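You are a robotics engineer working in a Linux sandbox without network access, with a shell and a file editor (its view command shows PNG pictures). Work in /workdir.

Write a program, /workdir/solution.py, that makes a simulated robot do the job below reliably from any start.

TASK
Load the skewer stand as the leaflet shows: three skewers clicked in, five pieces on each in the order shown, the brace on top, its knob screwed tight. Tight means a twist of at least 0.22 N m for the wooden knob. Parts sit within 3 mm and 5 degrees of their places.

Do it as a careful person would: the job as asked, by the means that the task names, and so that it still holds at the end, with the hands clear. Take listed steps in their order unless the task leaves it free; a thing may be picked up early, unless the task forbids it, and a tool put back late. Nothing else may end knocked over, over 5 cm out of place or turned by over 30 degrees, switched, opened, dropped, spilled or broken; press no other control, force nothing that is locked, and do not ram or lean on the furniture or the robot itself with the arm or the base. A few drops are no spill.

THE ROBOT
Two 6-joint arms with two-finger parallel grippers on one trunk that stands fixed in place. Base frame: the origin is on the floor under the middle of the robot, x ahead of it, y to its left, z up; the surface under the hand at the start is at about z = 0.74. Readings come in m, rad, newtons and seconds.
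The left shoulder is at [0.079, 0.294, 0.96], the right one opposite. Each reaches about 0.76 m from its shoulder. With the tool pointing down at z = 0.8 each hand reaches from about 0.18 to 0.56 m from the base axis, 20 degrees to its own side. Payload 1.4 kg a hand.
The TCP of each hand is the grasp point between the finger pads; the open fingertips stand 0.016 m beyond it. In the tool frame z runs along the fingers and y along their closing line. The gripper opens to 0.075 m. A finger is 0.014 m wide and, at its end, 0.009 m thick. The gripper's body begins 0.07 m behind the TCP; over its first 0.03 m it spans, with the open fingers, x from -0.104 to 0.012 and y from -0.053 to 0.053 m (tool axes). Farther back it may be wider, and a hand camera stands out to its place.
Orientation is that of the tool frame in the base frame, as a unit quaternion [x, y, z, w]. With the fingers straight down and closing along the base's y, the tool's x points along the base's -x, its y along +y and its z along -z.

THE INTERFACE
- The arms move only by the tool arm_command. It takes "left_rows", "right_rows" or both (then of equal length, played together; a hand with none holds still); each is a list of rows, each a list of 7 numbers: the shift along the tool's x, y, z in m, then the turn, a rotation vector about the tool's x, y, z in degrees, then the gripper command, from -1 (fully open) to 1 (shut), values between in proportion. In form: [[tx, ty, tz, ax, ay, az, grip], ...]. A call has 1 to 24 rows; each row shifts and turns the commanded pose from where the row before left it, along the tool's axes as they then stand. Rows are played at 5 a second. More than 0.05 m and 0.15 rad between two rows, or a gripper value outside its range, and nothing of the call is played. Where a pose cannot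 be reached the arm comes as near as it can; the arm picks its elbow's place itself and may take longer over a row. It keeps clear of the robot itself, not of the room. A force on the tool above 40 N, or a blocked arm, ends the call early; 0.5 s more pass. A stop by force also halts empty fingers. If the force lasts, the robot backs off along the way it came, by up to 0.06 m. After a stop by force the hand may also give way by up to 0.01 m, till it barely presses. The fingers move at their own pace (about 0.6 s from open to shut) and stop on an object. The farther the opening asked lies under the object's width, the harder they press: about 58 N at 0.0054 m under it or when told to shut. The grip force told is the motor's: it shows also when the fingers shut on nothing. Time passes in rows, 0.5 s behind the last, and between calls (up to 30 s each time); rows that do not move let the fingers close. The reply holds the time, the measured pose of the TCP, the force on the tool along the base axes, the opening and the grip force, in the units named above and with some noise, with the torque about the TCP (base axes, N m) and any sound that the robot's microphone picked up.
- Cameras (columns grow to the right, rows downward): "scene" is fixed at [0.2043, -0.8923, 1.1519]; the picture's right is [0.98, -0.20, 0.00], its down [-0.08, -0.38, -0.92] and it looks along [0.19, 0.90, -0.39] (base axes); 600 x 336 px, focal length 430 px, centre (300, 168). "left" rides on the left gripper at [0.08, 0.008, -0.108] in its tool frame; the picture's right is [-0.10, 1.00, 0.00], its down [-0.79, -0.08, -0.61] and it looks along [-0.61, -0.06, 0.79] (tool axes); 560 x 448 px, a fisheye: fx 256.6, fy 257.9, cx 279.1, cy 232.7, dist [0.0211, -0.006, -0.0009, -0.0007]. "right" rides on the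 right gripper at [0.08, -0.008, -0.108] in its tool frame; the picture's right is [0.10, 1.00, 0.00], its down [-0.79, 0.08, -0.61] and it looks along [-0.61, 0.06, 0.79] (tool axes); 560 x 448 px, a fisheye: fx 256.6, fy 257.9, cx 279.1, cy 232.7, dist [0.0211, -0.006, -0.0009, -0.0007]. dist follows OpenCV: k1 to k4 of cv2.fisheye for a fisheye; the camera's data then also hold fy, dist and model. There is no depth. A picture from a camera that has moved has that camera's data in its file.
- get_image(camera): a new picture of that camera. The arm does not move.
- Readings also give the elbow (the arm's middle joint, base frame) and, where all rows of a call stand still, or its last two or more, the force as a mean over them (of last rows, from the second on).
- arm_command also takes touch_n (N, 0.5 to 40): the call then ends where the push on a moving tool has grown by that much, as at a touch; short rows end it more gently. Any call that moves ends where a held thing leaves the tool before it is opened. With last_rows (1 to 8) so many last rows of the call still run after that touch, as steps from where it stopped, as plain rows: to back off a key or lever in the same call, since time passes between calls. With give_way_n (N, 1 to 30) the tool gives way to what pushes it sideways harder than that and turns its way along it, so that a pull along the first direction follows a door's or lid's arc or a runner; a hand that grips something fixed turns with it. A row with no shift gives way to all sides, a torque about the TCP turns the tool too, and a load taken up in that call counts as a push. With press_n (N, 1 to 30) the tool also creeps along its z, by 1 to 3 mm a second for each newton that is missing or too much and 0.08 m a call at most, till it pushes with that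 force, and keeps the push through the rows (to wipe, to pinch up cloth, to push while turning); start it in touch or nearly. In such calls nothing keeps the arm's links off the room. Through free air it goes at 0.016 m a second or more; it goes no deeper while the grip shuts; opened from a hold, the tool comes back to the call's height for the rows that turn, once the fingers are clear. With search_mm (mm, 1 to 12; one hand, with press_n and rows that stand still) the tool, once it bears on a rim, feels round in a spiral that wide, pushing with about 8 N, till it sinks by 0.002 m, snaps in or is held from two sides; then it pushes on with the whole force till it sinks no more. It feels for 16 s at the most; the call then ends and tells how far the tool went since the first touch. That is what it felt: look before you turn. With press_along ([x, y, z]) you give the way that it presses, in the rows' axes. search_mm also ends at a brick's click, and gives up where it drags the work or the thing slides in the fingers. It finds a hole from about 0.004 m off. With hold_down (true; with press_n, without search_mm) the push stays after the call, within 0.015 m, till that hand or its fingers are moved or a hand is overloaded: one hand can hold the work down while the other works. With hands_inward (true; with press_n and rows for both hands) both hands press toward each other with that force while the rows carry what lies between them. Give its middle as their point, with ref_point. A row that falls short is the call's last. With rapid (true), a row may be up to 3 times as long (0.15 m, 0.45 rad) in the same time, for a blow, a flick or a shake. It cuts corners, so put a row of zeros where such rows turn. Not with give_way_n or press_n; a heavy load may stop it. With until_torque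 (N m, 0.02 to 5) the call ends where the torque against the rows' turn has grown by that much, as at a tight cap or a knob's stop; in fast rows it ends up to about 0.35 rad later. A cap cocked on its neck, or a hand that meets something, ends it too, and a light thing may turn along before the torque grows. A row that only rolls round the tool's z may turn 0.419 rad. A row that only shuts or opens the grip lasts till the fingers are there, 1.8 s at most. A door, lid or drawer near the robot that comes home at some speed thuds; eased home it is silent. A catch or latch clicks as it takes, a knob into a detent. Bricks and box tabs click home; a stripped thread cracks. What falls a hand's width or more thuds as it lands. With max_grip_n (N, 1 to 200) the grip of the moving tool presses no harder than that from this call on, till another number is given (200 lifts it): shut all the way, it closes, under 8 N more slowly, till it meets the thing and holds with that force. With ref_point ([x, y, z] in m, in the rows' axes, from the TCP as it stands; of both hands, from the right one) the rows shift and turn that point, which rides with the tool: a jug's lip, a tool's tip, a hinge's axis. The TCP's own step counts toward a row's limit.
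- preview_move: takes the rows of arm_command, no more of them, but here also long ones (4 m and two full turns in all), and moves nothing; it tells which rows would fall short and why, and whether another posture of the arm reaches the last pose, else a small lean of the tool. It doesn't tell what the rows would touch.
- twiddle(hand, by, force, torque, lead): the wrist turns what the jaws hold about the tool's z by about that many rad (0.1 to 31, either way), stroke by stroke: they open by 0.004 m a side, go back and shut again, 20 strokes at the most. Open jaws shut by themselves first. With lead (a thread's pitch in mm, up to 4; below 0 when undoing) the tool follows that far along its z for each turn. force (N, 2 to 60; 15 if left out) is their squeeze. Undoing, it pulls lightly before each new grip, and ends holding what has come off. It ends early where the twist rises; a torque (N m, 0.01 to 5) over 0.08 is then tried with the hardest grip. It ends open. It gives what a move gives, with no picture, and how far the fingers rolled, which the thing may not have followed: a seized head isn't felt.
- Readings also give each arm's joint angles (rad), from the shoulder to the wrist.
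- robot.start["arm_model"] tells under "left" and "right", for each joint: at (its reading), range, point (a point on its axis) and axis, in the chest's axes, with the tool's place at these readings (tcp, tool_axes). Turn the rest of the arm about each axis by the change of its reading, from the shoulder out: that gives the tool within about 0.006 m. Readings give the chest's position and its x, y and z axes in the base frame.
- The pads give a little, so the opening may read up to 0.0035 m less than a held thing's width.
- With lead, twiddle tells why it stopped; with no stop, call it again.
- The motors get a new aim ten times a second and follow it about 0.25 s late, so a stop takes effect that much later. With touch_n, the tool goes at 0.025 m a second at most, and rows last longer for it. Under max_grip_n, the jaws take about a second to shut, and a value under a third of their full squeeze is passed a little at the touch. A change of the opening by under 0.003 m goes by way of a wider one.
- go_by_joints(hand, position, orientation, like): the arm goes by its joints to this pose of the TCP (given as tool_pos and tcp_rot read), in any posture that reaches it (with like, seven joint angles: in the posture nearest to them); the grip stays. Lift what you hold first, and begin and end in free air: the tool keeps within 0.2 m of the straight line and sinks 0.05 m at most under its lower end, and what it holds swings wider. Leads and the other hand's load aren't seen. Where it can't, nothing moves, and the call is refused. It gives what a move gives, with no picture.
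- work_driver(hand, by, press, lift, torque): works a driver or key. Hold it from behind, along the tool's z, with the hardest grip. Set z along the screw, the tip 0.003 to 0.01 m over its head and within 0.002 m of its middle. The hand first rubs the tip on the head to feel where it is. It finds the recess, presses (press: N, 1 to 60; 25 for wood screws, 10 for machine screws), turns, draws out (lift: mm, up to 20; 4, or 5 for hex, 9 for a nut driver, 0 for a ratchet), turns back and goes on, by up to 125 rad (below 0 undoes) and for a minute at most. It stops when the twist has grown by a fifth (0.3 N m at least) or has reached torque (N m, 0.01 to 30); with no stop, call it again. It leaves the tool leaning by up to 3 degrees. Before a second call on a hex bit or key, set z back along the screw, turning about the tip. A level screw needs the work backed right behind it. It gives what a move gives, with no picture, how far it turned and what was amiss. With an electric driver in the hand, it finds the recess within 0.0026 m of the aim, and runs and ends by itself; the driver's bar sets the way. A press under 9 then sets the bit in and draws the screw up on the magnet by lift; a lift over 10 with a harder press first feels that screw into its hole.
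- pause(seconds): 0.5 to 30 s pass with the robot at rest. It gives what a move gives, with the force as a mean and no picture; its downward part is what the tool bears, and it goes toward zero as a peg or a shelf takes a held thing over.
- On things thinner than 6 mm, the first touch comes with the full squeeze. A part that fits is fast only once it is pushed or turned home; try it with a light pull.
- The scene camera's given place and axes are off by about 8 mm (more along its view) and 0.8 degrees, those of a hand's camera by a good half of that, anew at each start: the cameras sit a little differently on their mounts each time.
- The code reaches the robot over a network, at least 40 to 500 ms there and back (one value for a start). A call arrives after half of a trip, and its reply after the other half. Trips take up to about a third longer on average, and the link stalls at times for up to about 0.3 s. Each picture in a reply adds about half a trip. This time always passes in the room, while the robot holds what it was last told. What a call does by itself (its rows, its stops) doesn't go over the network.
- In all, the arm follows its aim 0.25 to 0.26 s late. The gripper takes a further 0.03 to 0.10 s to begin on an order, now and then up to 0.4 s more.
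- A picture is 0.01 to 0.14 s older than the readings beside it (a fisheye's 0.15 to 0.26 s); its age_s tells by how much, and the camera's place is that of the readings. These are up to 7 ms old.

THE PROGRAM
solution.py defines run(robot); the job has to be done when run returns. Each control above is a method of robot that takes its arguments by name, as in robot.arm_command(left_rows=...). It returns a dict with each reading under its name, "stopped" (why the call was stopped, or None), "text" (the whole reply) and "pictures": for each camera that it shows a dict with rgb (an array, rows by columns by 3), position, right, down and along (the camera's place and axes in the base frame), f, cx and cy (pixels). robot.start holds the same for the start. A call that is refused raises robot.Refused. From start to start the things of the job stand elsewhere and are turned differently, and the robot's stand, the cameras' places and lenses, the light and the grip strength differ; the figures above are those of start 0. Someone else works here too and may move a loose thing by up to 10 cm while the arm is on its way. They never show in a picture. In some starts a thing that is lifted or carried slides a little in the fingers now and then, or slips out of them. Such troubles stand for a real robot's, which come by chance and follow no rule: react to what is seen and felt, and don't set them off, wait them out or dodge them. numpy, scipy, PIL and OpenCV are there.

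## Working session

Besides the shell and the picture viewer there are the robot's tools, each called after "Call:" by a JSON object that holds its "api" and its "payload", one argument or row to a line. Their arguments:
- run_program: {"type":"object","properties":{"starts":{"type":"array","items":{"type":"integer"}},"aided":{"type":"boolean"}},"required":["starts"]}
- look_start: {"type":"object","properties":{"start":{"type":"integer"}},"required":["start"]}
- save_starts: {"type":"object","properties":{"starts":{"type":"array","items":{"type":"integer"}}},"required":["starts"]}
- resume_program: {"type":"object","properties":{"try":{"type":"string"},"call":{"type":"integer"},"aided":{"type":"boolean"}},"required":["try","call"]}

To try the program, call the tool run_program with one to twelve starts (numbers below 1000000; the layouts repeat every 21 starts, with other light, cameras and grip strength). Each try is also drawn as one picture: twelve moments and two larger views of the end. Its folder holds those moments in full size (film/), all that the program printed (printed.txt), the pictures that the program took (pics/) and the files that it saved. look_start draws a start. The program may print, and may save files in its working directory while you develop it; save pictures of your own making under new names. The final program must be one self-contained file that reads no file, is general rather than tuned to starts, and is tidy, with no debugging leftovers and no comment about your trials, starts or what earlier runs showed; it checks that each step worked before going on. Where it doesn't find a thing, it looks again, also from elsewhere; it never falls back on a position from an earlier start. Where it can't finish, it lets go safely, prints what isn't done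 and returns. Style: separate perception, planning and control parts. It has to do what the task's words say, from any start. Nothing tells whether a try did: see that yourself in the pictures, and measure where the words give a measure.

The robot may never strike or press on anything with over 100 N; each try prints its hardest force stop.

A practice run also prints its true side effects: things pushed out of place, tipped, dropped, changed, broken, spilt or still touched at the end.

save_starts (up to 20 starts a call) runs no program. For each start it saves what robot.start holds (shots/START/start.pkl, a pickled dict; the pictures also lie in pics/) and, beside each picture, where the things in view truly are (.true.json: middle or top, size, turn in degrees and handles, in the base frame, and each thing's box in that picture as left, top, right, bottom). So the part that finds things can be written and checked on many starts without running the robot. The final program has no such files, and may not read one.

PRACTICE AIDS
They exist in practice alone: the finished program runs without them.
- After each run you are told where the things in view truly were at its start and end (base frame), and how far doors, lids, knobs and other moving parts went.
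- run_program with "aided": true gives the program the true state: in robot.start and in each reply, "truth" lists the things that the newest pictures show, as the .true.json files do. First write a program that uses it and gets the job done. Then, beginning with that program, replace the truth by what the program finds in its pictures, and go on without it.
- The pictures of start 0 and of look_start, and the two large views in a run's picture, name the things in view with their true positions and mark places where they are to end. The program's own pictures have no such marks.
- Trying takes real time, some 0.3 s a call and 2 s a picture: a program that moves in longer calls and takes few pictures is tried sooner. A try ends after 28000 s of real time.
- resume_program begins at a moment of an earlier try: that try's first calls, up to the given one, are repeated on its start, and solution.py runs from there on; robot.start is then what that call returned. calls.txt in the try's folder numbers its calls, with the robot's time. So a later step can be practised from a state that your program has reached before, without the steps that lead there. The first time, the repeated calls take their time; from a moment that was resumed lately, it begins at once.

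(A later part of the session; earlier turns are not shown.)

```bash
cd /workdir/dev; cat m3_view.py
```

```text
# ======================================================================================
# Perception: pictures, outlines and model fitting
# ======================================================================================

FINGER_OUTLINE = np.array([[-31.1, 0.7, -13.4], [-17.9, -0.3, 1.0], [-5.7, -0.7, 12.3], [-4.1, -0.7, 14.0],
                           [4.8, -0.5, 14.0], [6.3, 1.5, 15.6], [5.3, 5.4, -1.3], [5.7, 7.0, -11.6],
                           [5.2, 16.6, -33.7]]) * MM
FINGER_ROOT = np.array([[-75, 0, -52], [5, 0, -45], [5, 28, -55]]) * MM


def sample(image, uv):
    flat = np.asarray(uv, np.float32).reshape(-1, 2)
    pad = -len(flat) % 256
    grid = np.pad(flat, ((0, pad), (0, 0))).reshape(-1, 256, 2)
    values = cv2.remap(image, grid, None, cv2.INTER_LINEAR).reshape((-1,) + image.shape[2:])
    return values[:len(flat)].reshape(np.shape(uv)[:-1] + image.shape[2:])


def camera_pose(picture):
    axes = np.transpose([picture["right"], picture["down"], picture["along"]])
    return Pose(picture["position"], nearest_rotation(axes))


class View:
    """One fisheye picture of a hand camera: its optics, its pose and its colour classes."""

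    def __init__(self, picture, kin, q, mount, gap):
        self.image = np.asarray(picture["rgb"], np.float32)
        self.focal = np.array([picture["f"], picture["fy"]])
        self.centre = np.array([picture["cx"], picture["cy"]])
        self.bend = np.r_[picture["dist"][::-1], 1.0]
        self.kin, self.q, self.gap = kin, q, gap
        grey = self.image[385:445, 230:330].mean((0, 1))
        level = np.log(cv2.GaussianBlur(self.image, (0, 0), 0.7) + 3) - np.log(grey + 3)
        red, yellow = level[..., 0] - level[..., 1], level[..., 1] - level[..., 2] - 0.02
        self.hue, self.chroma, self.light = np.arctan2(yellow, red) / DEG, np.hypot(red, yellow), level.mean(2)
        self.classes = {}
        self.remount(mount)

    def remount(self, mount):
        self.mount, self.pose = mount, self.kin.true_pose(self.q) @ mount
        self.free = self._past_the_gripper()

    def _past_the_gripper(self):
        free = np.zeros(self.light.shape, np.uint8)
        cv2.circle(free, tuple(int(c) for c in self.centre), 270, 1, -1)
        free[:3], free[338:] = 0, 0
        for side in (-1, 1):
            finger = (np.vstack([FINGER_OUTLINE, FINGER_ROOT]) + [0, self.gap / 2, 0]) * [1, side, 1]
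            hull = cv2.convexHull(self.pixels(self.mount.inverse().points(finger)).round().astype(np.int32))
            cv2.fillPoly(free, [hull], 0)
            cv2.polylines(free, [hull], True, 0, 3)
        return free.astype(np.float32)

    def without(self, bodies):
        """This view, with whatever the convex bodies cover left out."""
        view = copy.copy(self)
        view.free = self.free.copy()
        for body in bodies:
            hull = cv2.convexHull(self.project(body).round().astype(np.int32))
            cv2.fillPoly(view.free, [hull], 0)
            cv2.polylines(view.free, [hull], True, 0, 3)
        return view

    @property
    def tool(self):
        return self.pose @ self.mount.inverse()

    def pixels(self, local):
        off_axis = norm(local[..., :2]) + 1e-12
        angle = np.arctan2(off_axis, local[..., 2])
        radius = angle * np.polyval(self.bend, angle ** 2)
        return local[..., :2] * (radius / off_axis)[..., None] * self.focal + self.centre

    def project(self, points):
        return self.pixels((np.asarray(points) - self.pose.p) @ self.pose.R)

    def rays(self, uv):
        flat = (np.asarray(uv, float) - self.centre) / self.focal
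        angle = radius = norm(flat) + 1e-12
        for _ in range(5):
            angle = radius / np.polyval(self.bend, angle ** 2)
        local = np.concatenate([flat * (np.sin(angle) / radius)[..., None], np.cos(angle)[..., None]], -1)
        return local @ self.pose.R.T

    def on_level(self, uv, height):
        """Where the rays through uv meet the level plane at height."""
        rays, eye = self.rays(uv), self.pose.p
        return eye + rays * ((height - eye[2]) / np.minimum(rays[..., 2], -0.02))[..., None]

    def sees(self, points):
        return sample(self.free, self.project(points)) > 0.99

    def at(self, name, points):
        return sample(self.colour(name), self.project(points))

    def colour(self, name):
        """How much each pixel looks like the named material, from 0 to 1."""
        if name not in self.classes:
            self.classes[name] = MATERIALS[name](self).astype(np.float32)
        return self.classes[name]

    def tinted(self, hues, chromas):
        return ramp(self.hue, *hues[:2]) * ramp(self.hue, *hues[:1:-1]) * ramp(self.chroma, *chromas)

    def blobs(self, name, least=12):
        """The pixels of each patch of a material."""
        mask = (self.colour(name) * self.free > 0.5).astype(np.uint8)
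        count, labels, stats, _ = cv2.connectedComponentsWithStats(mask, connectivity=4)
        return [np.argwhere(labels[y:y + h, x:x + w] == i)[:, ::-1] + [x, y]
                for i, (x, y, w, h, area) in enumerate(stats) if i and area >= least]


MATERIALS = {
    "onion": lambda v: v.tinted((-80, -60, -8, 4), (0.10, 0.2)),
    "pork": lambda v: v.tinted((-5, 5, 28, 38), (0.12, 0.22)) * ramp(v.chroma, 0.56, 0.44),
    "sausage": lambda v: v.tinted((-5, 5, 30, 40), (0.28, 0.42)),
    "pickle": lambda v: v.tinted((78, 86, 115, 130), (0.22, 0.42)),
    "pineapple": lambda v: v.tinted((60, 68, 84, 90), (0.3, 0.55)),
    "brass": lambda v: v.tinted((50, 62, 86, 95), (0.3, 0.7)),
    "dark": lambda v: ramp(v.chroma, 0.24, 0.12) * ramp(v.light, 0.55, 0.3),
    "steel": lambda v: ramp(v.chroma, 0.25, 0.13) * ramp(v.light, -0.1, 0.2),
    "white": lambda v: ramp(v.chroma, 0.24, 0.16) * ramp(v.light, 0.6, 0.9),
    "wood": lambda v: v.tinted((40, 47, 62, 70), (0.1, 0.2)) * ramp(v.chroma * np.sin(v.hue * DEG), 0.22, 0.3),
    "knob": lambda v: v.tinted((22, 28, 42, 47), (0.3, 0.4)),
    "shade": lambda v: -v.light,
}


def lathe(*profile, corners=36):
    """Points on a body of revolution given as (radius, height) pairs in mm."""
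    circle = heading(np.arange(corners) * 2 * np.pi / corners)
    return np.vstack([radius * circle + height * UP for radius, height in profile]) * MM


def slab(length, width, corner, *profile):
    """Points on a box with rounded corners; profile gives (inset, height) pairs, all in mm."""
    angles = (np.arange(4)[:, None] + np.linspace(0, 1, 7)).ravel() * np.pi / 2
    centres = np.repeat([[1, 1, 0], [-1, 1, 0], [-1, -1, 0], [1, -1, 0]], 7, 0) * [length / 2 - corner,
                                                                                width / 2 - corner, 0]
    return np.vstack([centres + (corner - inset) * heading(angles) + height * UP for inset, height in profile]) * MM


# A convex part of a thing. Only its outline above floor counts; with no material, any edge will do.
Part = collections.namedtuple("Part", "material body floor", defaults=[-1.0])


def silhouette(view, pose, body, spacing=3.0):
    """Evenly spaced points of a convex body on its outline, their pixels and outward normals."""
    eye = pose.inverse() @ view.pose
    sight = body - eye.p
    along = unit(sight.mean(0))
    across = unit(np.cross(along, eye.R[:, 1]))
    flat = sight @ np.stack([across, np.cross(along, across)], 1) / np.maximum(sight @ along, 1e-3)[:, None]
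    first = body[cv2.convexHull((flat * 1000).astype(np.float32), returnPoints=False)[:, 0]]
    loop = np.vstack([first, first[:1]])
    into_camera = eye.inverse()
    run = np.r_[0, np.cumsum(norm(np.diff(view.pixels(into_camera.points(loop)), axis=0)) + 1e-9)]
    at = np.linspace(0, run[-1], int(np.clip(run[-1] / spacing, 16, 140)), endpoint=False) + 1e-3
    points, ahead = (np.stack([np.interp(s, run, c) for c in loop.T], 1) for s in (at, at + 0.01))
    uv = view.pixels(into_camera.points(points))
    normal = unit((view.pixels(into_camera.points(ahead)) - uv)[:, ::-1] * [1, -1])
    return points, uv, normal * np.sign(np.sum(normal * (uv - uv.mean(0))))


def find_edges(view, material, uv, normal, reach):
    """Where the material ends along each normal, to a fraction of a pixel, and whether it does."""
    steps = np.arange(-reach - 3, reach + 3.01, 0.5)
    line = uv[:, None] + normal[:, None] * steps[:, None]
    k = np.arange(6, len(steps) - 6)
    if material:
        total = np.cumsum(np.pad(sample(view.colour(material), line), ((0, 0), (1, 0))), 1)
        drop = (total[:, k] - total[:, k - 6] - total[:, k + 7] + total[:, k + 1]) / 6
    else:
        level = np.log(sample(view.image, line) + 20)
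        drop = np.tanh(2.5 * norm(level[:, k - 2] - level[:, k + 2]))
    best = np.argmax(drop - 0.25 * (steps[k] / reach) ** 2, 1)
    found, offset = drop[np.arange(len(uv)), best] > 0.3, steps[k][best]
    for _ in range(2):
        across = offset[:, None] + np.arange(-3, 3.01, 0.5)
        rgb = sample(view.image, uv[:, None] + normal[:, None] * across[..., None])
        inner, outer = rgb[:, :3].mean(1), rgb[:, -3:].mean(1)
        contrast = np.sum((inner - outer) ** 2, 1) + 1e-6
        share = np.einsum("nsc,nc->ns", rgb[:, 2:-2] - outer[:, None], inner - outer) / contrast[:, None]
        offset = offset + np.clip(np.clip(share, 0, 1).sum(1) * 0.5 - 2.25, -1, 1) * (contrast > 100)
    return uv + normal * offset[:, None], found


def trace(view, pose, parts, reach):
    """Matches a thing's outline to the picture: its points, their edges, normals and which were found."""
    outlines = [silhouette(view, pose, part.body) for part in parts]
    heights = [part.body.mean(0) @ pose.R[2] for part in parts]
    matches = []
    for part, height, (points, uv, normal) in zip(parts, heights, outlines):
        shown = (sample(view.free, uv + 1.5 * normal) > 0.99) & (points[:, 2] > part.floor)
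        for other, above, (_, rim, _) in zip(parts, heights, outlines):
            if other is not part and (above > height or other.material and other.material == part.material):
                rim = rim.astype(np.float32)
                shown &= [cv2.pointPolygonTest(rim, tuple(map(float, p)), False) < 0 for p in uv + 2 * normal]
        edge, found = find_edges(view, part.material, uv, normal, reach)
        matches.append((points[shown], edge[shown], normal[shown], found[shown]))
    return [np.concatenate(column) for column in zip(*matches)]


def descend(misses, x, reach, edges):
    """Robust Gauss-Newton steps on x, whose prior is the unit normal; the first misses are in pixels."""
    for softness in (reach, reach / 2, reach / 4):
        miss = misses(x)
        slope = np.stack([misses(x + step) - miss for step in np.eye(len(x)) * 1e-4], 1) * 1e4
        weight = np.ones(len(miss))
        weight[:edges] = 1 / (1 + (miss[:edges] / softness) ** 2) / max(0.6, reach / 3) ** 2
        information = slope.T @ (slope * weight[:, None]) + np.eye(len(x))
        x = x - np.linalg.solve(information, slope.T @ (weight * miss) + x)
    return x, information


class Fit:
    """The parameters x of place(x) that lay a thing's outline on its edges in the views.

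    spread is how far x is expected to lie from zero. support counts the outline points that lie on
    edges, agreement is their share of those in sight, and doubt the standard deviation of x.
    """

    def __init__(self, views, parts, place, spread, reaches=(5, 3, 2), start=0.0):
        spread = np.asarray(spread, float)
        scaled = start / spread
        for reach in reaches:
            matches = [trace(view, place(scaled * spread), parts, reach) for view in views]
            found = np.concatenate([match[3] for match in matches])

            def misses(y):
                pose = place(y * spread)
                return np.concatenate([np.sum((view.project(pose.points(points)) - edge) * normal, 1)
                                       for view, (points, edge, normal, _) in zip(views, matches)])[found]

            scaled, information = descend(misses, scaled, reach, found.sum())
        self.x, self.pose = scaled * spread, place(scaled * spread)
        self.support = float(np.sum(np.exp(-(misses(scaled) / 1.2) ** 2)))
        self.agreement = self.support / max(len(found), 12)
        self.doubt = np.sqrt(np.diag(np.linalg.inv(information))) * spread


def fit_pose(views, parts, pose, spread, reaches=(5, 3, 2)):
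    """Fits a thing near pose; spread is (level shift, height, tilt, turn about the vertical)."""
    return Fit(views, parts, pose.nudged, np.array(spread)[[0, 0, 1, 2, 2, 3]], reaches)


def track(view, parts, pose, frame, spread):
    """Refits a thing close to the camera; spread is how far it may have shifted and turned in frame.

    Its colour tells where it is across the line of sight. Gloss breaks up colours, so its size, which
    tells the distance, is taken from plain edges.
    """
    def place(x):
        return frame @ Pose(x[:3], turn(x[3:])) @ frame.inverse() @ pose

    sight = np.r_[unit(pose.p - view.pose.p) @ frame.R, 0, 0, 0]
    across = np.eye(6) - np.outer(sight, sight)
    rough = Fit([view], parts[:1] + [part for part in parts[1:] if part.material], lambda x: place(across @ x),
                np.r_[[5 * MM] * 3, spread[3:]], (10, 4))
    fit = Fit([view], [part._replace(material=None) for part in parts], place, spread, (3, 2, 2), across @ rough.x)
    fit.agreement = min(fit.agreement, 2 * rough.agreement)
    return fit


def fit_mount(views):
    """Where the camera truly sits on the hand, from the outline of the open fingers."""
    counts = [5, 6, 4, 1, 1, 5, 4, 7]
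    rim = np.array([(a + (b - a) * (i + 0.5) / n, b - a)
                    for a, b, n in zip(FINGER_OUTLINE, FINGER_OUTLINE[1:], counts) for i in range(n)])
    view, mirror = views[0], np.array([1, -1, 1])
    points = rim[:, 0] + [0, view.gap / 2, 0]
    points = view.mount.inverse().points(np.vstack([points, points * mirror]))
    ahead = points + 0.01 * np.vstack([rim[:, 1], -rim[:, 1] * mirror]) @ view.mount.R
    normal = unit((view.pixels(ahead) - view.pixels(points))[:, ::-1] * [1, -1])
    shifts = np.mgrid[-12:13, -12:13, -21:22:3].reshape(3, -1).T * MM
    uv = view.pixels(points - shifts[:, None])
    score = sum(np.clip(sample(v.light, uv + 1.5 * normal) - sample(v.light, uv - 1.5 * normal), -0.1, 0.3).mean(1)
                for v in views)
    shift = shifts[score.argmax()]
    for reach in (3, 2):
        edges = [find_edges(v, "shade", view.pixels(points - shift), normal, reach) for v in views]
        shift = least_squares(lambda s: np.concatenate([np.sum((view.pixels(points - s) - edge) * normal, 1)[found]
                                                        for edge, found in edges]),
                              shift, loss="cauchy", f_scale=0.5, x_scale=MM).x
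    return Pose(view.mount.point(shift), view.mount.R)
```

```bash
cd /workdir/dev; cat m4_things.py
```

```text
# ======================================================================================
# Perception: the things on the table
# ======================================================================================

TABLE = 0.74
BOARD = 10 * MM

SOCKETS = 64 * MM * heading(np.array([180, 60, -60]) * DEG)
COLLAR_TOP = 30.5 * MM
SKEWER_LENGTH = 147 * MM
SHOULDER_TOP = 155.5 * MM
STUD_TOP = 182 * MM
RIM_PARTS = [Part("dark", lathe((107.8, 18.4), (99, 0), corners=120), 17.4 * MM)]
SOCKET_PARTS = [Part("brass", lathe((10.8, 5), (10.8, 26.4)) + at, 12 * MM) for at in SOCKETS]
POST_PARTS = [Part(None, lathe((4.9, 20), (4.9, 154.5)), 30 * MM), Part(None, lathe((10.1, 154.5), (10.1, 155.4))),
              Part(None, lathe((3.65, 155.4), (3.65, 181.9)))]
SHAFT = lathe((2.95, 0), (2.95, 136.6), (0.4, 146.8), corners=16)
PEG = Pose([-0.045, 0, 0.026])
BOARD_SIZES = {"white": (319.6, 209.7), "wood": (269.5, 189.7)}


def on_table(xy, yaw=0.0, height=0.0):
    return Pose([xy[0], xy[1], TABLE + height], about(2, yaw))


def board_parts(name):
    return [Part(name, slab(*BOARD_SIZES[name], 12, (0, 0), (0, 10)), 9 * MM)]


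class Kind:
    """A sort of loose thing, in its own frame with z along its axis.

    parts give its outline, pucks (x, y, z, radius, half height) enclose it, width is what the jaws span,
    symmetry the turn after which it looks the same (0 if round), tips the heights at which the fingertips
    may end, and skin the middling hue and chroma by which it is known.
    """

    def __init__(self, name, parts, pucks, width, tips, symmetry=0, skin=None):
        self.name, self.parts, self.symmetry, self.skin = name, parts, symmetry * DEG, skin
        self.pucks, self.width, self.tips = np.array(pucks, float) * MM, width * MM, np.array(tips) * MM
        self.body = np.vstack([part.body for part in parts])
        self.height = np.ptp(self.body[:, 2])

    def matches(self, view, blob):
        hue, chroma = (np.median(plane[blob[:, 1], blob[:, 0]]) for plane in (view.hue, view.chroma))
        return self.skin[0] < hue < self.skin[1] and self.skin[2] < chroma < self.skin[3]


def piece(name, width, height, corner, edge, skin):
    rounding = [(edge, -height / 2), (0.3 * edge, 0.3 * edge - height / 2), (0, edge - height / 2)]
    body = slab(width, width, corner, *rounding, *[(inset, -z) for inset, z in rounding])
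    tips = [z - height / 2 for z in (12, 8, 3.5) if height - z > 11]
    return Kind(name, [Part(name, body)], [(0, 0, 0, norm(body[:, :2]).max() / MM, height / 2)], width, tips,
                90 if corner < width / 2 else 0, skin)


PIECES = [piece("onion", 34.6, 18, 17.3, 1.3, (-48, -15, 0.18, 1.0)),
          piece("pork", 30.8, 27, 7.8, 2.0, (8, 28, 0.18, 0.38)),
          piece("pickle", 28.7, 19, 14.35, 1.4, (85, 112, 0.4, 1.3)),
          piece("sausage", 31.2, 23, 15.6, 1.2, (10, 30, 0.38, 0.9)),
          piece("pineapple", 30.3, 20, 6.4, 2.2, (72, 85, 0.5, 1.3))]
SKEWER = Kind("skewer", [Part("steel", lathe((9.5, 0)))],
              [(0, 0, -2, 9.5, 2), (0, 0, -12, 5, 5)] + [(0, 0, z, 3, 10) for z in range(17, 138, 20)], 5.8, (90, 100))
BRACE = Kind("brace", [Part("steel", lathe((15, 14)))]
             + [Part("steel", (slab(50, 12.4, 0.1, (0, 5)) + [0.035, 0, 0]) @ about(2, bearing(at)).T) for at in SOCKETS]
             + [Part("steel", lathe((9.8, 5.5)) + at) for at in SOCKETS],
             [(0, 0, 7, 15, 7)] + [(*at[:2] * f / MM, 3, 9.8, 3) for at in SOCKETS for f in (0.4, 0.7, 1)],
             30, (6.5,), 120)
KNOB = Kind("knob", [Part("knob", lathe((10.4, -12.3), (17.6, -6.4), (17.6, 4.3), (16.2, 6.4))),
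                     Part(None, lathe((10.4, -27), (10.4, -12.3)))],
            [(0, 0, -1, 17.6, 7.4), (0, 0, -17.5, 10.4, 9.5)], 35, (-6,), 0, (32, 44, 0.36, 0.7))


class Thing:
    def __init__(self, kind, pose):
        self.kind, self.pose = kind, pose


def guess_stand(view):
    """A rough pose of the stand, from brass sockets on a dark tray."""
    spots = []
    for blob in view.blobs("brass"):
        spot = view.on_level(blob.mean(0), TABLE + 0.018)
        around = spot + 0.03 * heading(np.arange(12) * np.pi / 6)
        if 0.2 < spot[0] < 0.7 and abs(spot[1]) < 0.45 and view.at("dark", around).mean() > 0.6:
            spots.append(spot)
    disc = lathe((35, 18), (90, 18), corners=18)
    best, least = None, 0.75
    for a, b in itertools.permutations(spots, 2):
        if abs(norm(b - a) - norm(SOCKETS[1] - SOCKETS[0])) < 0.025:
            yaw = bearing(b - a) - bearing(SOCKETS[1] - SOCKETS[0])
            middle = (a + b) / 2 - about(2, yaw) @ (SOCKETS[0] + SOCKETS[1]) / 2
            pose = on_table(middle, wrap(yaw, 120 * DEG))
            points = pose.points(disc)
            score = view.at("dark", points)[view.sees(points)].sum() / max(view.sees(points).sum(), 20)
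            if score > least:
                best, least = pose, score
    return best


def fit_from_afar(view, parts, pose, doubt, reaches):
    """A fixed thing in a picture whose own pose is uncertain by doubt (shift, turn)."""
    relative = view.pose.inverse() @ pose
    return Fit([view], parts, lambda x: view.pose.nudged(-x) @ relative, np.repeat(doubt, 3), reaches)


def plan_view(views, material, height, step):
    """A map of the table: grid points at a height, and how much they look like the material."""
    flat = np.mgrid[0.14:0.86:step, -0.70:0.52:step].transpose(1, 2, 0)
    grid = np.dstack([flat, np.full(flat.shape[:2], TABLE + height)])
    total, weights = 0.0, 1e-9
    for view in views:
        uv, sight = view.project(grid), grid - view.pose.p
        weight = (sample(view.free, uv) > 0.99) * (sight[..., 2] / norm(sight) ** 2) ** 4
        total, weights = total + sample(view.colour(material), uv) * weight, weights + weight
    return grid, (total / weights).astype(np.float32)


def best_match(grid, plan, pattern, radius, yaws):
    """Where a pattern (a function of x and y: 1 on the material, -1 off it) suits a map best, and how well."""
    step = grid[1, 0, 0] - grid[0, 0, 0]
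    count = int(radius / step)
    offsets = np.mgrid[-count:count + 1, -count:count + 1].transpose(1, 2, 0) * step
    best = (-np.inf, None)
    for yaw in yaws:
        wanted = pattern(*np.moveaxis(offsets @ about(2, yaw)[:2, :2], 2, 0))
        kernel = (wanted > 0) / np.sum(wanted > 0) - (wanted < 0) / np.sum(wanted < 0)
        score = cv2.filter2D(plan, -1, kernel.astype(np.float32), borderType=cv2.BORDER_CONSTANT)
        at = np.unravel_index(score.argmax(), score.shape)
        if score[at] > best[0]:
            best = (score[at], Pose(grid[at], about(2, yaw)))
    return best


def find_board(views, name):
    half = np.array(BOARD_SIZES[name]) * MM / 2

    def pattern(x, y):
        outside = np.maximum(abs(x) - half[0], abs(y) - half[1])
        return -np.sign(outside) * (abs(outside) < 0.03)

    score, pose = best_match(*plan_view(views, name, BOARD, 0.004), pattern, norm(half + 0.03),
                             np.arange(-90, 90, 3) * DEG)
    fit = fit_pose(views, board_parts(name), pose.shifted(-BOARD * UP), (0.01, 1e-5, 1e-5, 3 * DEG), (8, 4))
    return fit.pose if score > 0.4 else None


def find_leaflet(views, stand):
    """The middle of the leaflet's foot, the edge of the paper beyond the stand."""
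    grid, plan = plan_view(views, "white", 0.0, 0.004)
    ahead = grid - stand.p
    plan *= (abs(ahead[..., 0] - 0.24) < 0.14) & (abs(ahead[..., 1]) < 0.4)
    return best_match(grid, plan, lambda x, y: np.sign(x) * (abs(x) < 0.016) * (abs(y) < 0.21), 0.22,
                      np.arange(-30, 31, 2) * DEG)[1]


def find_brace(views):
    def pattern(x, y):
        along, across = (np.stack([x, y], -1) @ axes[:, :2].T / 0.064 for axes in (SOCKETS, np.cross(UP, SOCKETS)))
        outside = np.hypot(along - np.clip(along, 0, 0.066), across).min(-1) - 0.006
        return (outside < 0) * 1.0 - ((outside > 0.006) & (outside < 0.02))

    guesses = [best_match(*plan_view(views, "steel", height, 0.003), pattern, 0.095, np.arange(0, 120, 5) * DEG)[1]
               for height in (0.011, 0.031)]
    fit = max((fit_pose(views, BRACE.parts, guess.shifted(-0.005 * UP), (0.005, 0.006, 6 * DEG, 5 * DEG), (7, 4, 3, 2))
               for guess in guesses), key=lambda fit: fit.support)
    return Thing(BRACE, fit.pose) if fit.agreement > 0.45 else None


def find_skewers(views, board):
    """The skewers that stand in the holder on the wooden board."""
    fits = [fit_pose(views, SKEWER.parts, board @ Pose([0.1025, y, 0.0345]), (0.003, 1e-5, 1e-5, 1e-5), (4, 2))
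            for y in (0.055, 0.0, -0.055)]
    return [Thing(SKEWER, fit.pose) for fit in fits if fit.agreement > 0.35]


def spot(view, kinds):
    """(kind, middle) for each patch that has the colour and about the size of a thing on the table."""
    spots = []
    for kind in kinds:
        for blob in view.blobs(kind.name, 30):
            at = view.on_level(blob.mean(0), TABLE + (0.022 if kind is KNOB else BOARD / 2 + kind.height / 2))
            if kind.matches(view, blob) and 0.16 < at[0] < 0.86 and abs(at[1]) < 0.7:
                rim = silhouette(view, Pose(at), kind.parts[0].body)[1]
                size = len(blob) / cv2.contourArea(rim.astype(np.float32))
                if (0.25 if kind is KNOB else 0.5) < size < 1.5 and sample(view.free, rim).mean() > 0.85:
                    spots.append((kind, at))
    return spots


def gather(views, kinds, stand):
    """(kind, middle, views that show it) for each thing spotted, the best attested first."""
    groups = []
    for view in views:
        for kind, at in spot(view, kinds):
            if norm(stand.points(SOCKETS)[:, :2] - at[:2]).min() < 0.022:
                continue
            sight = at - view.pose.p
            entry = (at, (sight[2] / norm(sight) ** 2) ** 4, view)
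            group = next((g for k, g in groups if k is kind and norm(g[0][0] - at) < 0.024), None)
            if group is None:
                groups.append((kind, [entry]))
            else:
                group.append(entry)
                group.sort(key=lambda e: -e[1])
    groups.sort(key=lambda item: -sum(e[1] ** 0.25 for e in item[1]))
    return [(kind, np.average([e[0] for e in group], 0, [e[1] for e in group]), [e[2] for e in group])
            for kind, group in groups]


def hole_evidence(views, kind, pose):
    """How clearly a dark hole shows where a piece at pose would have one, from 0 to 1."""
    evidence, weights = 0.0, 0.1
    for view in views:
        facing = unit(view.pose.p - pose.p) @ pose.axis
        z = np.sign(facing) * kind.height / 2 / MM
        hole, flesh = (view.at("shade", pose.points(lathe((r, z), corners=10))).mean() for r in (1.5, 8))
        weight = max(abs(facing) - 0.25, 0)
        evidence, weights = evidence + weight * np.clip((hole - flesh) / 0.4, 0, 1), weights + weight
    return evidence / weights


def fit_resting(views, kind, at, R, level, tilt_spread, reaches=(5, 3, 2)):
    """Fits a thing whose lowest point rests at level, starting from the attitude R."""
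    def place(x):
        turned = turn(x[3:]) @ R
        return Pose([at[0] + x[0], at[1] + x[1], level + x[2] - (kind.body @ turned[2]).min()], turned)

    spread = [0.008, 0.008, 1.2 * MM, tilt_spread, tilt_spread, 25 * DEG]
    return Fit(views, kind.parts, place, spread, reaches)


def resting_pose(views, kind, at, levels):
    """How a piece or the knob lies near at: flat, leaning or on its side. Returns its score and the fit."""
    def tried(attitudes, levels, tilt_spread, penalty):
        fits = [fit_resting(views, kind, start(level), R, level, tilt_spread) for R in attitudes for level in levels]
        return [(fit.agreement - penalty + (0.3 * hole_evidence(views, kind, fit.pose) if kind in PIECES else 0.2), fit)
                for fit in fits]

    def start(level):
        return at if len(views) > 1 else views[0].on_level(views[0].project(at), level + kind.height / 2)

    yaws = [about(2, yaw * DEG) for yaw in ((0, 30, 60) if kind.symmetry else (0,))]
    flat = yaws + [about(0, np.pi)] * (kind is KNOB)
    best = max(tried(flat, levels, 0.3 * DEG, 0.0), key=lambda item: item[0])
    if best[0] < 1.08:
        ways = [about(2, azimuth * DEG) for azimuth in range(0, 360, 45)]
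        leaning_ = [way @ about(1, 25 * DEG) @ way.T @ best[1].pose.R for way in ways[::2]]
        lying = [way @ about(1, 70 * DEG) for way in ways] if kind is KNOB else [way @ about(1, np.pi / 2) for way in ways[:4]]
        best = max([best] + tried(leaning_, levels[:1], 15 * DEG, 0.07) + tried(lying, levels, 3 * DEG, 0.07),
                   key=lambda item: item[0])
    return best


class Landmark:
    """A fixed outline for the bundle adjustment; spread is (level shift, height, tilt, turn)."""

    def __init__(self, parts, pose, spread=(0.03, 1e-5, 1e-5, 10 * DEG)):
        self.parts, self.pose, self.spread = parts, pose, np.array(spread)[[0, 0, 1, 2, 2, 3]]


def adjust(views, landmarks, reach, matches=None):
    """Bundle adjustment: the arms' joint errors, the views' poses and the landmarks' poses together."""
    if matches is None:
        matches = [(i, j, trace(view, mark.pose, mark.parts, reach))
                   for i, view in enumerate(views) for j, mark in enumerate(landmarks)]
    rows = [(np.full(found.sum(), i), np.full(found.sum(), j), points[found],
             unit(np.cross(*(views[i].rays(edge[found] + k * normal[found, ::-1] * [1, -1]) for k in (0, 1))))
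             @ views[i].pose.R * views[i].focal[0])
            for i, j, (points, edge, normal, found) in matches if found.sum() > max(8, 0.5 * len(found))]
    seen_in, part_of, points, planes = (np.concatenate(column) for column in zip(*rows))
    arms = list(dict.fromkeys(view.kin for view in views))
    q, mounts = np.array([view.q for view in views]), stack([view.mount for view in views])
    places, freedom = stack([mark.pose for mark in landmarks]), np.array([mark.spread for mark in landmarks])
    slack = np.repeat([0.8 * MM, 0.15 * DEG], 3)
    sizes = np.cumsum([len(arms) * len(Kinematics.ERROR_SPREAD), 6 * len(views)])

    def unpack(x):
        errors, strays, moves = np.split(x, sizes)
        errors = errors.reshape(len(arms), -1) * Kinematics.ERROR_SPREAD
        tools = Pose(np.zeros((len(q), 3)), np.zeros((len(q), 3, 3)))
        for kin, error in zip(arms, errors):
            own = np.array([view.kin is kin for view in views])
            tool = kin.true_pose(q[own], error)
            tools.p[own], tools.R[own] = tool.p, tool.R
        return errors, (tools @ mounts).nudged(strays.reshape(-1, 6) * slack), places.nudged(moves.reshape(-1, 6) * freedom)

    def misses(x):
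        _, cameras, poses = unpack(x)
        relative = (cameras[:, None].inverse() @ poses[None])[seen_in, part_of]
        return np.sum(unit(relative.point(points)) * planes, 1)

    start = np.r_[np.concatenate([kin.error / Kinematics.ERROR_SPREAD for kin in arms]),
                  np.zeros(6 * len(views) + 6 * len(landmarks))]
    errors, cameras, poses = unpack(descend(misses, start, reach, len(points))[0])
    for kin, error in zip(arms, errors):
        kin.error = error
    for i, view in enumerate(views):
        view.pose = cameras[i]
    for j, mark in enumerate(landmarks):
        mark.pose = poses[j]


def calibrate(views):
    """Finds the arms' joint errors from the survey; returns the poses of the stand and the boards."""
    parts, guesses, matches = RIM_PARTS + SOCKET_PARTS, [], []
    for i, view in enumerate(views):
        guess = guess_stand(view)
        fit = guess and fit_from_afar(view, parts, guess, (0.02, 4 * DEG), (12, 8, 4, 2))
        if fit and fit.agreement > 0.55:
            guesses.append(guess)
            matches.append((i, 0, trace(view, fit.pose, parts, 2)))
    if len({views[i].kin for i, *_ in matches}) < 2:
        return None
    stand = Landmark(parts, on_table(np.median([guess.p for guess in guesses], 0), bearing(guesses[0].R[:, 0])))
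    for reach in (60, 4):
        adjust(views, [stand], reach, matches)
    boards = {name: find_board(views, name) for name in BOARD_SIZES}
    boards = {name: Landmark(board_parts(name), pose) for name, pose in boards.items() if pose}
    landmarks = [stand, *boards.values()]
    adjust(views, landmarks, 6)
    for kind, at, shown in gather(views, PIECES, stand.pose)[:15]:
        fit = max((fit_pose(shown, kind.parts, Pose(at, about(2, yaw * DEG)), (0.006, 0.005, 1e-4, 25 * DEG), (5, 3))
                   for yaw in ((0, 30, 60) if kind.symmetry else (0,))), key=lambda fit: fit.support)
        if len(shown) > 2 and fit.agreement > 0.6:
            landmarks.append(Landmark(kind.parts, fit.pose, (0.02, 3 * MM, 1e-4, 5 * DEG)))
    for reach in (3, 2):
        adjust(views, landmarks, reach)
    return stand.pose, {name: board.pose for name, board in boards.items()}


class Scene:
    """What is known of the table: the fixed things, the loose ones, and what the stand carries so far."""

    def __init__(self, views, stand, boards):
        self.stand, self.boards = stand, boards
        self.leaflet = find_leaflet(views, stand)
        self.loose = []
        self.fitted = []

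    def on_socket(self, socket):
        """The skewer and the pieces on a socket, from the bottom up."""
        return [thing for thing in self.fitted if norm(thing.pose.p[:2] - SOCKETS[socket, :2]) < 0.01]

    def stack_top(self, socket):
        return COLLAR_TOP + sum(thing.kind.height for thing in self.on_socket(socket))

    def stand_parts(self):
        """The outline of the stand as it now is."""
        parts = RIM_PARTS + POST_PARTS
        for socket, at in enumerate(SOCKETS):
            shaft = Part(None, SHAFT + at + COLLAR_TOP * UP, self.stack_top(socket) + 4 * MM)
            parts = parts + [shaft if self.on_socket(socket) else SOCKET_PARTS[socket]]
        return parts

    def brace_on_peg(self):
        return any(norm(thing.pose.p - (self.boards["wood"] @ PEG).p) < 0.015 for thing in self.of_kind(BRACE))

    def of_kind(self, kind):
        return [thing for thing in self.loose if thing.kind is kind]

    def over_edge(self, name, at):
        """How far points lie outside a board, seen from above."""
        local = self.boards[name].inverse().points(at)[..., :2]
        return (abs(local) - np.array(BOARD_SIZES[name]) * MM / 2).max(-1)

    def levels(self, at):
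        """The heights of the surfaces on which a thing near at may rest, the lowest first."""
        if norm((at - self.stand.p)[:2]) < 0.1:
            return [TABLE + 0.005]
        outside = min((self.over_edge(name, at[None])[0] for name in self.boards), default=1.0)
        return [TABLE] * int(outside > -0.012) + [TABLE + BOARD] * int(outside < 0.008)

    def look_for(self, views, kinds):
        """Adds the pieces or the knob that the views show where none is known; returns them."""
        added = []
        for kind, at, shown in gather(views, kinds, self.stand):
            if all(norm((thing.pose.p - at)[:2]) > (0.032 if kind is KNOB else 0.018)
                   for thing in self.loose if thing.kind.skin):
                score, fit = resting_pose(shown[:5], kind, at, self.levels(at))
                if score > 0.7:
                    added.append(Thing(kind, fit.pose))
                    self.loose.append(added[-1])
                    added[-1].score = score
        return added
```

```bash
cd /workdir/dev; cat m5_plan.py
```

```text
# ======================================================================================
# Planning
# ======================================================================================

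ANCHOR = np.array([0, 0, 10 * MM])
HOVER = 50 * MM
LIFT = 30 * MM
SLACK = 14 * MM


def hand_spheres(gap):
    """Spheres (x, y, z, radius) in the tool frame that enclose the fingers, the gripper and its camera."""
    rows = [(11.5, 4.5, -2.5, 2.5, 2), (4, 4.5, -10, 2.5, 3), (-5, 5, -18, 2, 3), (-16, 7, -28, 0, 3),
            (-30, 9, -46, -2, 4), (-46, 12, -66, -5, 4), (-60, 13, -88, -5, 5)]
    fingers = [(x, side * (gap / 2 / MM + r), z, r)
               for z, r, *span in rows for x in np.linspace(*span) for side in (-1, 1)]
    body = [(x, y, -82, 12) for x in np.linspace(-92, 0, 6) for y in np.linspace(-41, 41, 6)]
    back = [(x, y, -105, 20) for x in (-80, -44, -8) for y in (-30, 0, 30)] + [(-44, 0, -140, 40)]
    camera = [(87, 0, -117, 26), (55, 0, -118, 18), (25, 0, -115, 18)]
    return np.array(fingers + body + back + camera) * MM


def carried_spheres(kind, held):
    return np.c_[held.points(kind.pucks[:, :3]), np.hypot(*kind.pucks[:, 3:].T)]


def upright_pucks(kind, pose):
    """Upright cylinders (x, y, z, radius, half height) that enclose a thing at pose."""
    radius, half = kind.pucks[:, 3:].T
    rise, lean = abs(pose.axis[2]), norm(pose.axis[:2])
    return np.c_[pose.points(kind.pucks[:, :3]), np.hypot(radius, half * lean), half * rise + radius * lean]


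class Obstacles:
    """What the arm has to keep clear of: the table and the boards below, and everything that stands on them."""

    def __init__(self, scene, without=None):
        stand = np.array([(0, 0, 9, 108, 9), (0, 0, 91, 5, 91), (0, 0, 152, 10, 3)]
                         + [(*at[:2] / MM, 13, 10.5, 13) for at in SOCKETS]) * MM
        pucks = [np.c_[scene.stand.points(stand[:, :3]), stand[:, 3:]]]
        pucks += [upright_pucks(thing.kind, thing.pose) for thing in scene.loose if thing is not without]
        pucks += [upright_pucks(thing.kind, scene.stand @ thing.pose) for thing in scene.fitted]
        self.pucks = np.vstack(pucks)
        self.boards = [(pose, np.r_[np.array(BOARD_SIZES[name]) * MM / 2, BOARD]) for name, pose in scene.boards.items()]
        slope = about(1, -55 * DEG)
        self.boxes = [(Pose([0, 0, 0.4]), (0.165, 0.42, 0.4)), (Pose([0, 0, 1.0]), (0.11, 0.2, 0.4)),
                      (scene.leaflet @ Pose(slope @ [0.15, 0, -0.05], slope), (0.15, 0.215, 0.05)),
                      (scene.boards["wood"] @ Pose([0.1025, 0, 0.02]), (0.017, 0.082, 0.011))]
        if not scene.brace_on_peg():
            self.boxes.append((scene.boards["wood"] @ PEG, (0.012, 0.012, 0.02)))

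    @staticmethod
    def _from_boxes(boxes, points):
        outside = np.array([abs((points - pose.p) @ pose.R) - half for pose, half in boxes])
        return (norm(np.maximum(outside, 0)) + np.minimum(outside.max(-1), 0)).min(0)

    def gaps(self, centres, radii):
        """For each set of spheres, its least distance from the floor and from everything else."""
        floor = np.minimum(centres[..., 2] - TABLE, self._from_boxes(self.boards, centres))
        rest = self._from_boxes(self.boxes, centres)
        x, y, z = np.moveaxis(centres, -1, 0).astype(np.float32)
        low, high = centres.reshape(-1, 3).min(0) - 0.09, centres.reshape(-1, 3).max(0) + 0.09
        extent = self.pucks[:, [3, 3, 4]]
        near = np.all((self.pucks[:, :3] + extent > low) & (self.pucks[:, :3] - extent < high), 1)
        for px, py, pz, radius, half in self.pucks[near].astype(np.float32):
            out, over = np.sqrt((x - px) ** 2 + (y - py) ** 2) - radius, abs(z - pz) - half
            rest = np.minimum(rest, np.where((out > 0) & (over > 0), np.sqrt(out ** 2 + over ** 2), np.maximum(out, over)))
        return (floor - radii).min(-1), (rest - radii).min(-1)

    def arm_gaps(self, kin, q, spheres):
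        centres = np.concatenate([kin.true_pose(q).points(spheres[:, :3]), kin.forearm(q)], -2)
        return self.gaps(centres, np.r_[spheres[:, 3], [0.042] * 4])


def via_postures(kin, ends):
    """Postures that a route may pass through: the ends, lifted and drawn in, and a scatter between them."""
    tools = kin.true_pose(ends)
    inward = unit((kin.base - tools.p) * [1, 1, 0])
    shifts = np.array([rise * UP + back * inward for rise in (0.02, 0.05, 0.1, 0.16, 0.23) for back in (0, 0.05, 0.12)])
    lifted, room = kin.readings_for(tools[None].shifted(shifts))
    chance = np.random.default_rng(0)
    blend = np.clip(chance.uniform(-0.3, 1.3, (250, 1)), 0, 1)
    scatter = ends[0] + blend * (ends[1] - ends[0]) + chance.normal([0, -0.2, -0.1, 0, 0, 0], [0.2, 0.25, 0.3, 0.3, 0.1, 0.1], (250, 6))
    usable = (kin.inverse(kin.forward(scatter))[1] > 0.1) & (kin.forward(scatter).axis[:, 2] < -0.2)
    return np.vstack([ends, lifted[room > 0.05], scatter[usable]])


def route(kin, start, goal, obstacles, spheres, margin):
    """Postures by which the arm gets from start to goal, or None. Away from the ends it keeps the margin."""
    ends = np.array([start, goal])
    tight, places = np.minimum(*obstacles.arm_gaps(kin, ends, spheres)) - 2 * MM, kin.true_pose(ends).p

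    def free(q):
        away = norm(kin.true_pose(q).p[:, None] - places)
        return np.minimum(*obstacles.arm_gaps(kin, q, spheres)) > np.minimum((tight + 9 * margin * away).min(1), margin)

    nodes = via_postures(kin, ends)
    nodes = nodes[free(nodes) | (np.arange(len(nodes)) < 2)]
    points = kin.true_pose(nodes).p
    lengths = 0.05 + norm(points[:, None] - points) + 0.1 * abs(nodes[:, None] - nodes).max(-1)
    checked = set()
    for _ in range(250):
        before = dijkstra(lengths, indices=1, return_predecessors=True)[1]
        way = [0]
        while way[-1] > 1 or len(way) == 1:
            way.append(before[way[-1]])
        if way[-1] < 0:
            break
        for a, b in zip(way, way[1:]):
            if (a, b) not in checked and not free(np.linspace(nodes[a], nodes[b], int(lengths[a, b] / 0.015))).all():
                lengths[a, b] = lengths[b, a] = np.inf
                break
            checked.add((a, b))
        else:
            return nodes[way[1:]]
    return None


def strain(kin, obstacles, stops, spheres):
    """What it costs to pass through tool poses (the last array dimension); infinite where it can't be done."""
    q, room = kin.readings_for(stops)
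    room = room.min(-1)
    cost = np.full(room.shape, np.inf)
    within = room > 0.05
    if within.any():
        floor, rest = (gap.min(-1) for gap in obstacles.arm_gaps(kin, q[within], spheres))
        cost[within] = np.where((floor > 1 * MM) & (rest > 1.5 * MM), 0, np.inf) + (
            ramp(room[within], 0.4, 0.05) ** 2 + 0.3 * ramp(floor, 0.008, 0) + 3 * ramp(rest, 0.012, 0) ** 2
            + 0.05 * np.sum((q[within][:, 0, 4:] - Kinematics.SQUARE[4:]) ** 2, -1))
    return cost


def spins(period):
    """Turns about a thing's axis that leave it looking the same."""
    return Pose(np.zeros(3), about(2, np.arange(0, 2 * np.pi - 0.01, period or 15 * DEG)))


def holds(kind, tilts):
    """Tool poses in a thing's own frame that grip it, and a cost for each."""
    sector = np.arange(0, 120, 15) if kind is BRACE else [0]
    tilt, tip, azimuth = (a.ravel() for a in np.meshgrid(np.array(tilts) * DEG, kind.tips, np.array(sector) * DEG))
    R = leaning(azimuth, tilt)
    height = tip + 6 * MM * np.cos(tilt) + 7 * MM * abs(np.sin(tilt))
    return Pose(height[:, None] * UP - R @ ANCHOR, R), (tilt / (50 * DEG)) ** 2 + 20 * (tip - kind.tips.min())


def backed_off(tool, distance):
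    return tool.shifted(-distance * tool.axis)


def cheapest(poses, costs):
    """For each hold (the first array dimension), the pose that costs least, and its cost."""
    rows = np.arange(len(costs))
    best = (rows, *np.unravel_index(costs.reshape(len(rows), -1).argmin(1), costs.shape[1:]))
    return poses[best], costs[best]


def picking(kin, obstacles, thing, hold):
    """For each hold, the best tool pose that takes the thing so, and its cost."""
    grasps = (thing.pose @ spins(thing.kind.symmetry))[None] @ hold[:, None]
    stops = backed_off(grasps[..., None], np.array([0, 0.4, 1, 0])[:, None] * HOVER).shifted(np.outer([0, 0, 0, LIFT], UP))
    return cheapest(grasps, strain(kin, obstacles, stops, hand_spheres(thing.kind.width + SLACK)))


# Where a thing is to go. It comes straight down through the heights in rises; from the one with
# the index needed on, it may be let go. symmetry is the turn about its axis that makes no difference.
Goal = collections.namedtuple("Goal", "pose rises needed symmetry")


def placing(kin, obstacles, kind, hold, goal):
    """For each hold, the best tool pose in which to let go of the thing at its goal, and its cost."""
    stops = ((goal.pose @ spins(goal.symmetry))[None] @ hold[:, None])[..., None].shifted(np.outer(goal.rises, UP))
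    costs = np.maximum.accumulate(strain(kin, obstacles, stops[..., None], hand_spheres(kind.width + SLACK)), -1)
    return cheapest(stops[..., goal.needed:], (costs + 15 * np.array(goal.rises))[..., goal.needed:])


def socket_goal(scene, socket):
    return Goal(scene.stand @ Pose(SOCKETS[socket] + COLLAR_TOP * UP), (0.035, 0.015, 0), 2, 0)


def skewer_goal(scene, socket, kind):
    base = scene.stack_top(socket)
    free = COLLAR_TOP + SKEWER_LENGTH - base
    on = free - kind.height - 8 * MM
    rises = [free + 0.014, free - 0.01, *np.linspace(on, max(on - 0.06, 4 * MM), 5)]
    return Goal(scene.stand @ Pose(SOCKETS[socket] + (base + kind.height / 2) * UP), rises, 2, 0)


def brace_goal(scene):
    return Goal(scene.stand @ Pose(SHOULDER_TOP * UP), (0.04, 0.02, 0), 2, BRACE.symmetry)


def knob_goal(scene):
    return Goal(scene.stand @ Pose((STUD_TOP + 25 * MM) * UP), (0.012, -0.012), 1, 0)


TILTS = (-30, -20, -10, 0, 10, 18, 25, 32, 38, 44, 50)
Transfer = collections.namedtuple("Transfer", "cost side thing grasp goal")


def best_transfer(kins, scene, things, goals):
    """The first step of the cheapest way to bring things to goals, each with one hand and one grip, or None."""
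    kind, options = things[0].kind, {}
    hold, awkward = holds(kind, TILTS)
    for side, kin in kins.items():
        picks = [picking(kin, Obstacles(scene, thing), thing, hold) for thing in things]
        usable = np.any([np.isfinite(cost) for _, cost in picks], 0)
        for key, goal in goals.items() if usable.any() else ():
            place = np.full(len(usable), np.inf)
            place[usable] = placing(kin, Obstacles(scene), kind, hold[usable], goal)[1]
            for thing, (grasps, pick) in zip(things, picks):
                total = awkward + pick + place
                if total.min() < options.get((thing, key), [np.inf])[0]:
                    options[thing, key] = Transfer(total.min(), side, thing, grasps[total.argmin()], key)
    slots = [*goals, *[None] * (len(things) - len(goals))]
    plans = [[options[pair] for pair in zip(things, order) if pair in options] for order in itertools.permutations(slots)]
    plan = min(plans, key=lambda plan: sum(step.cost - 20 for step in plan))
    return min(plan, key=lambda step: step.cost, default=None)
```

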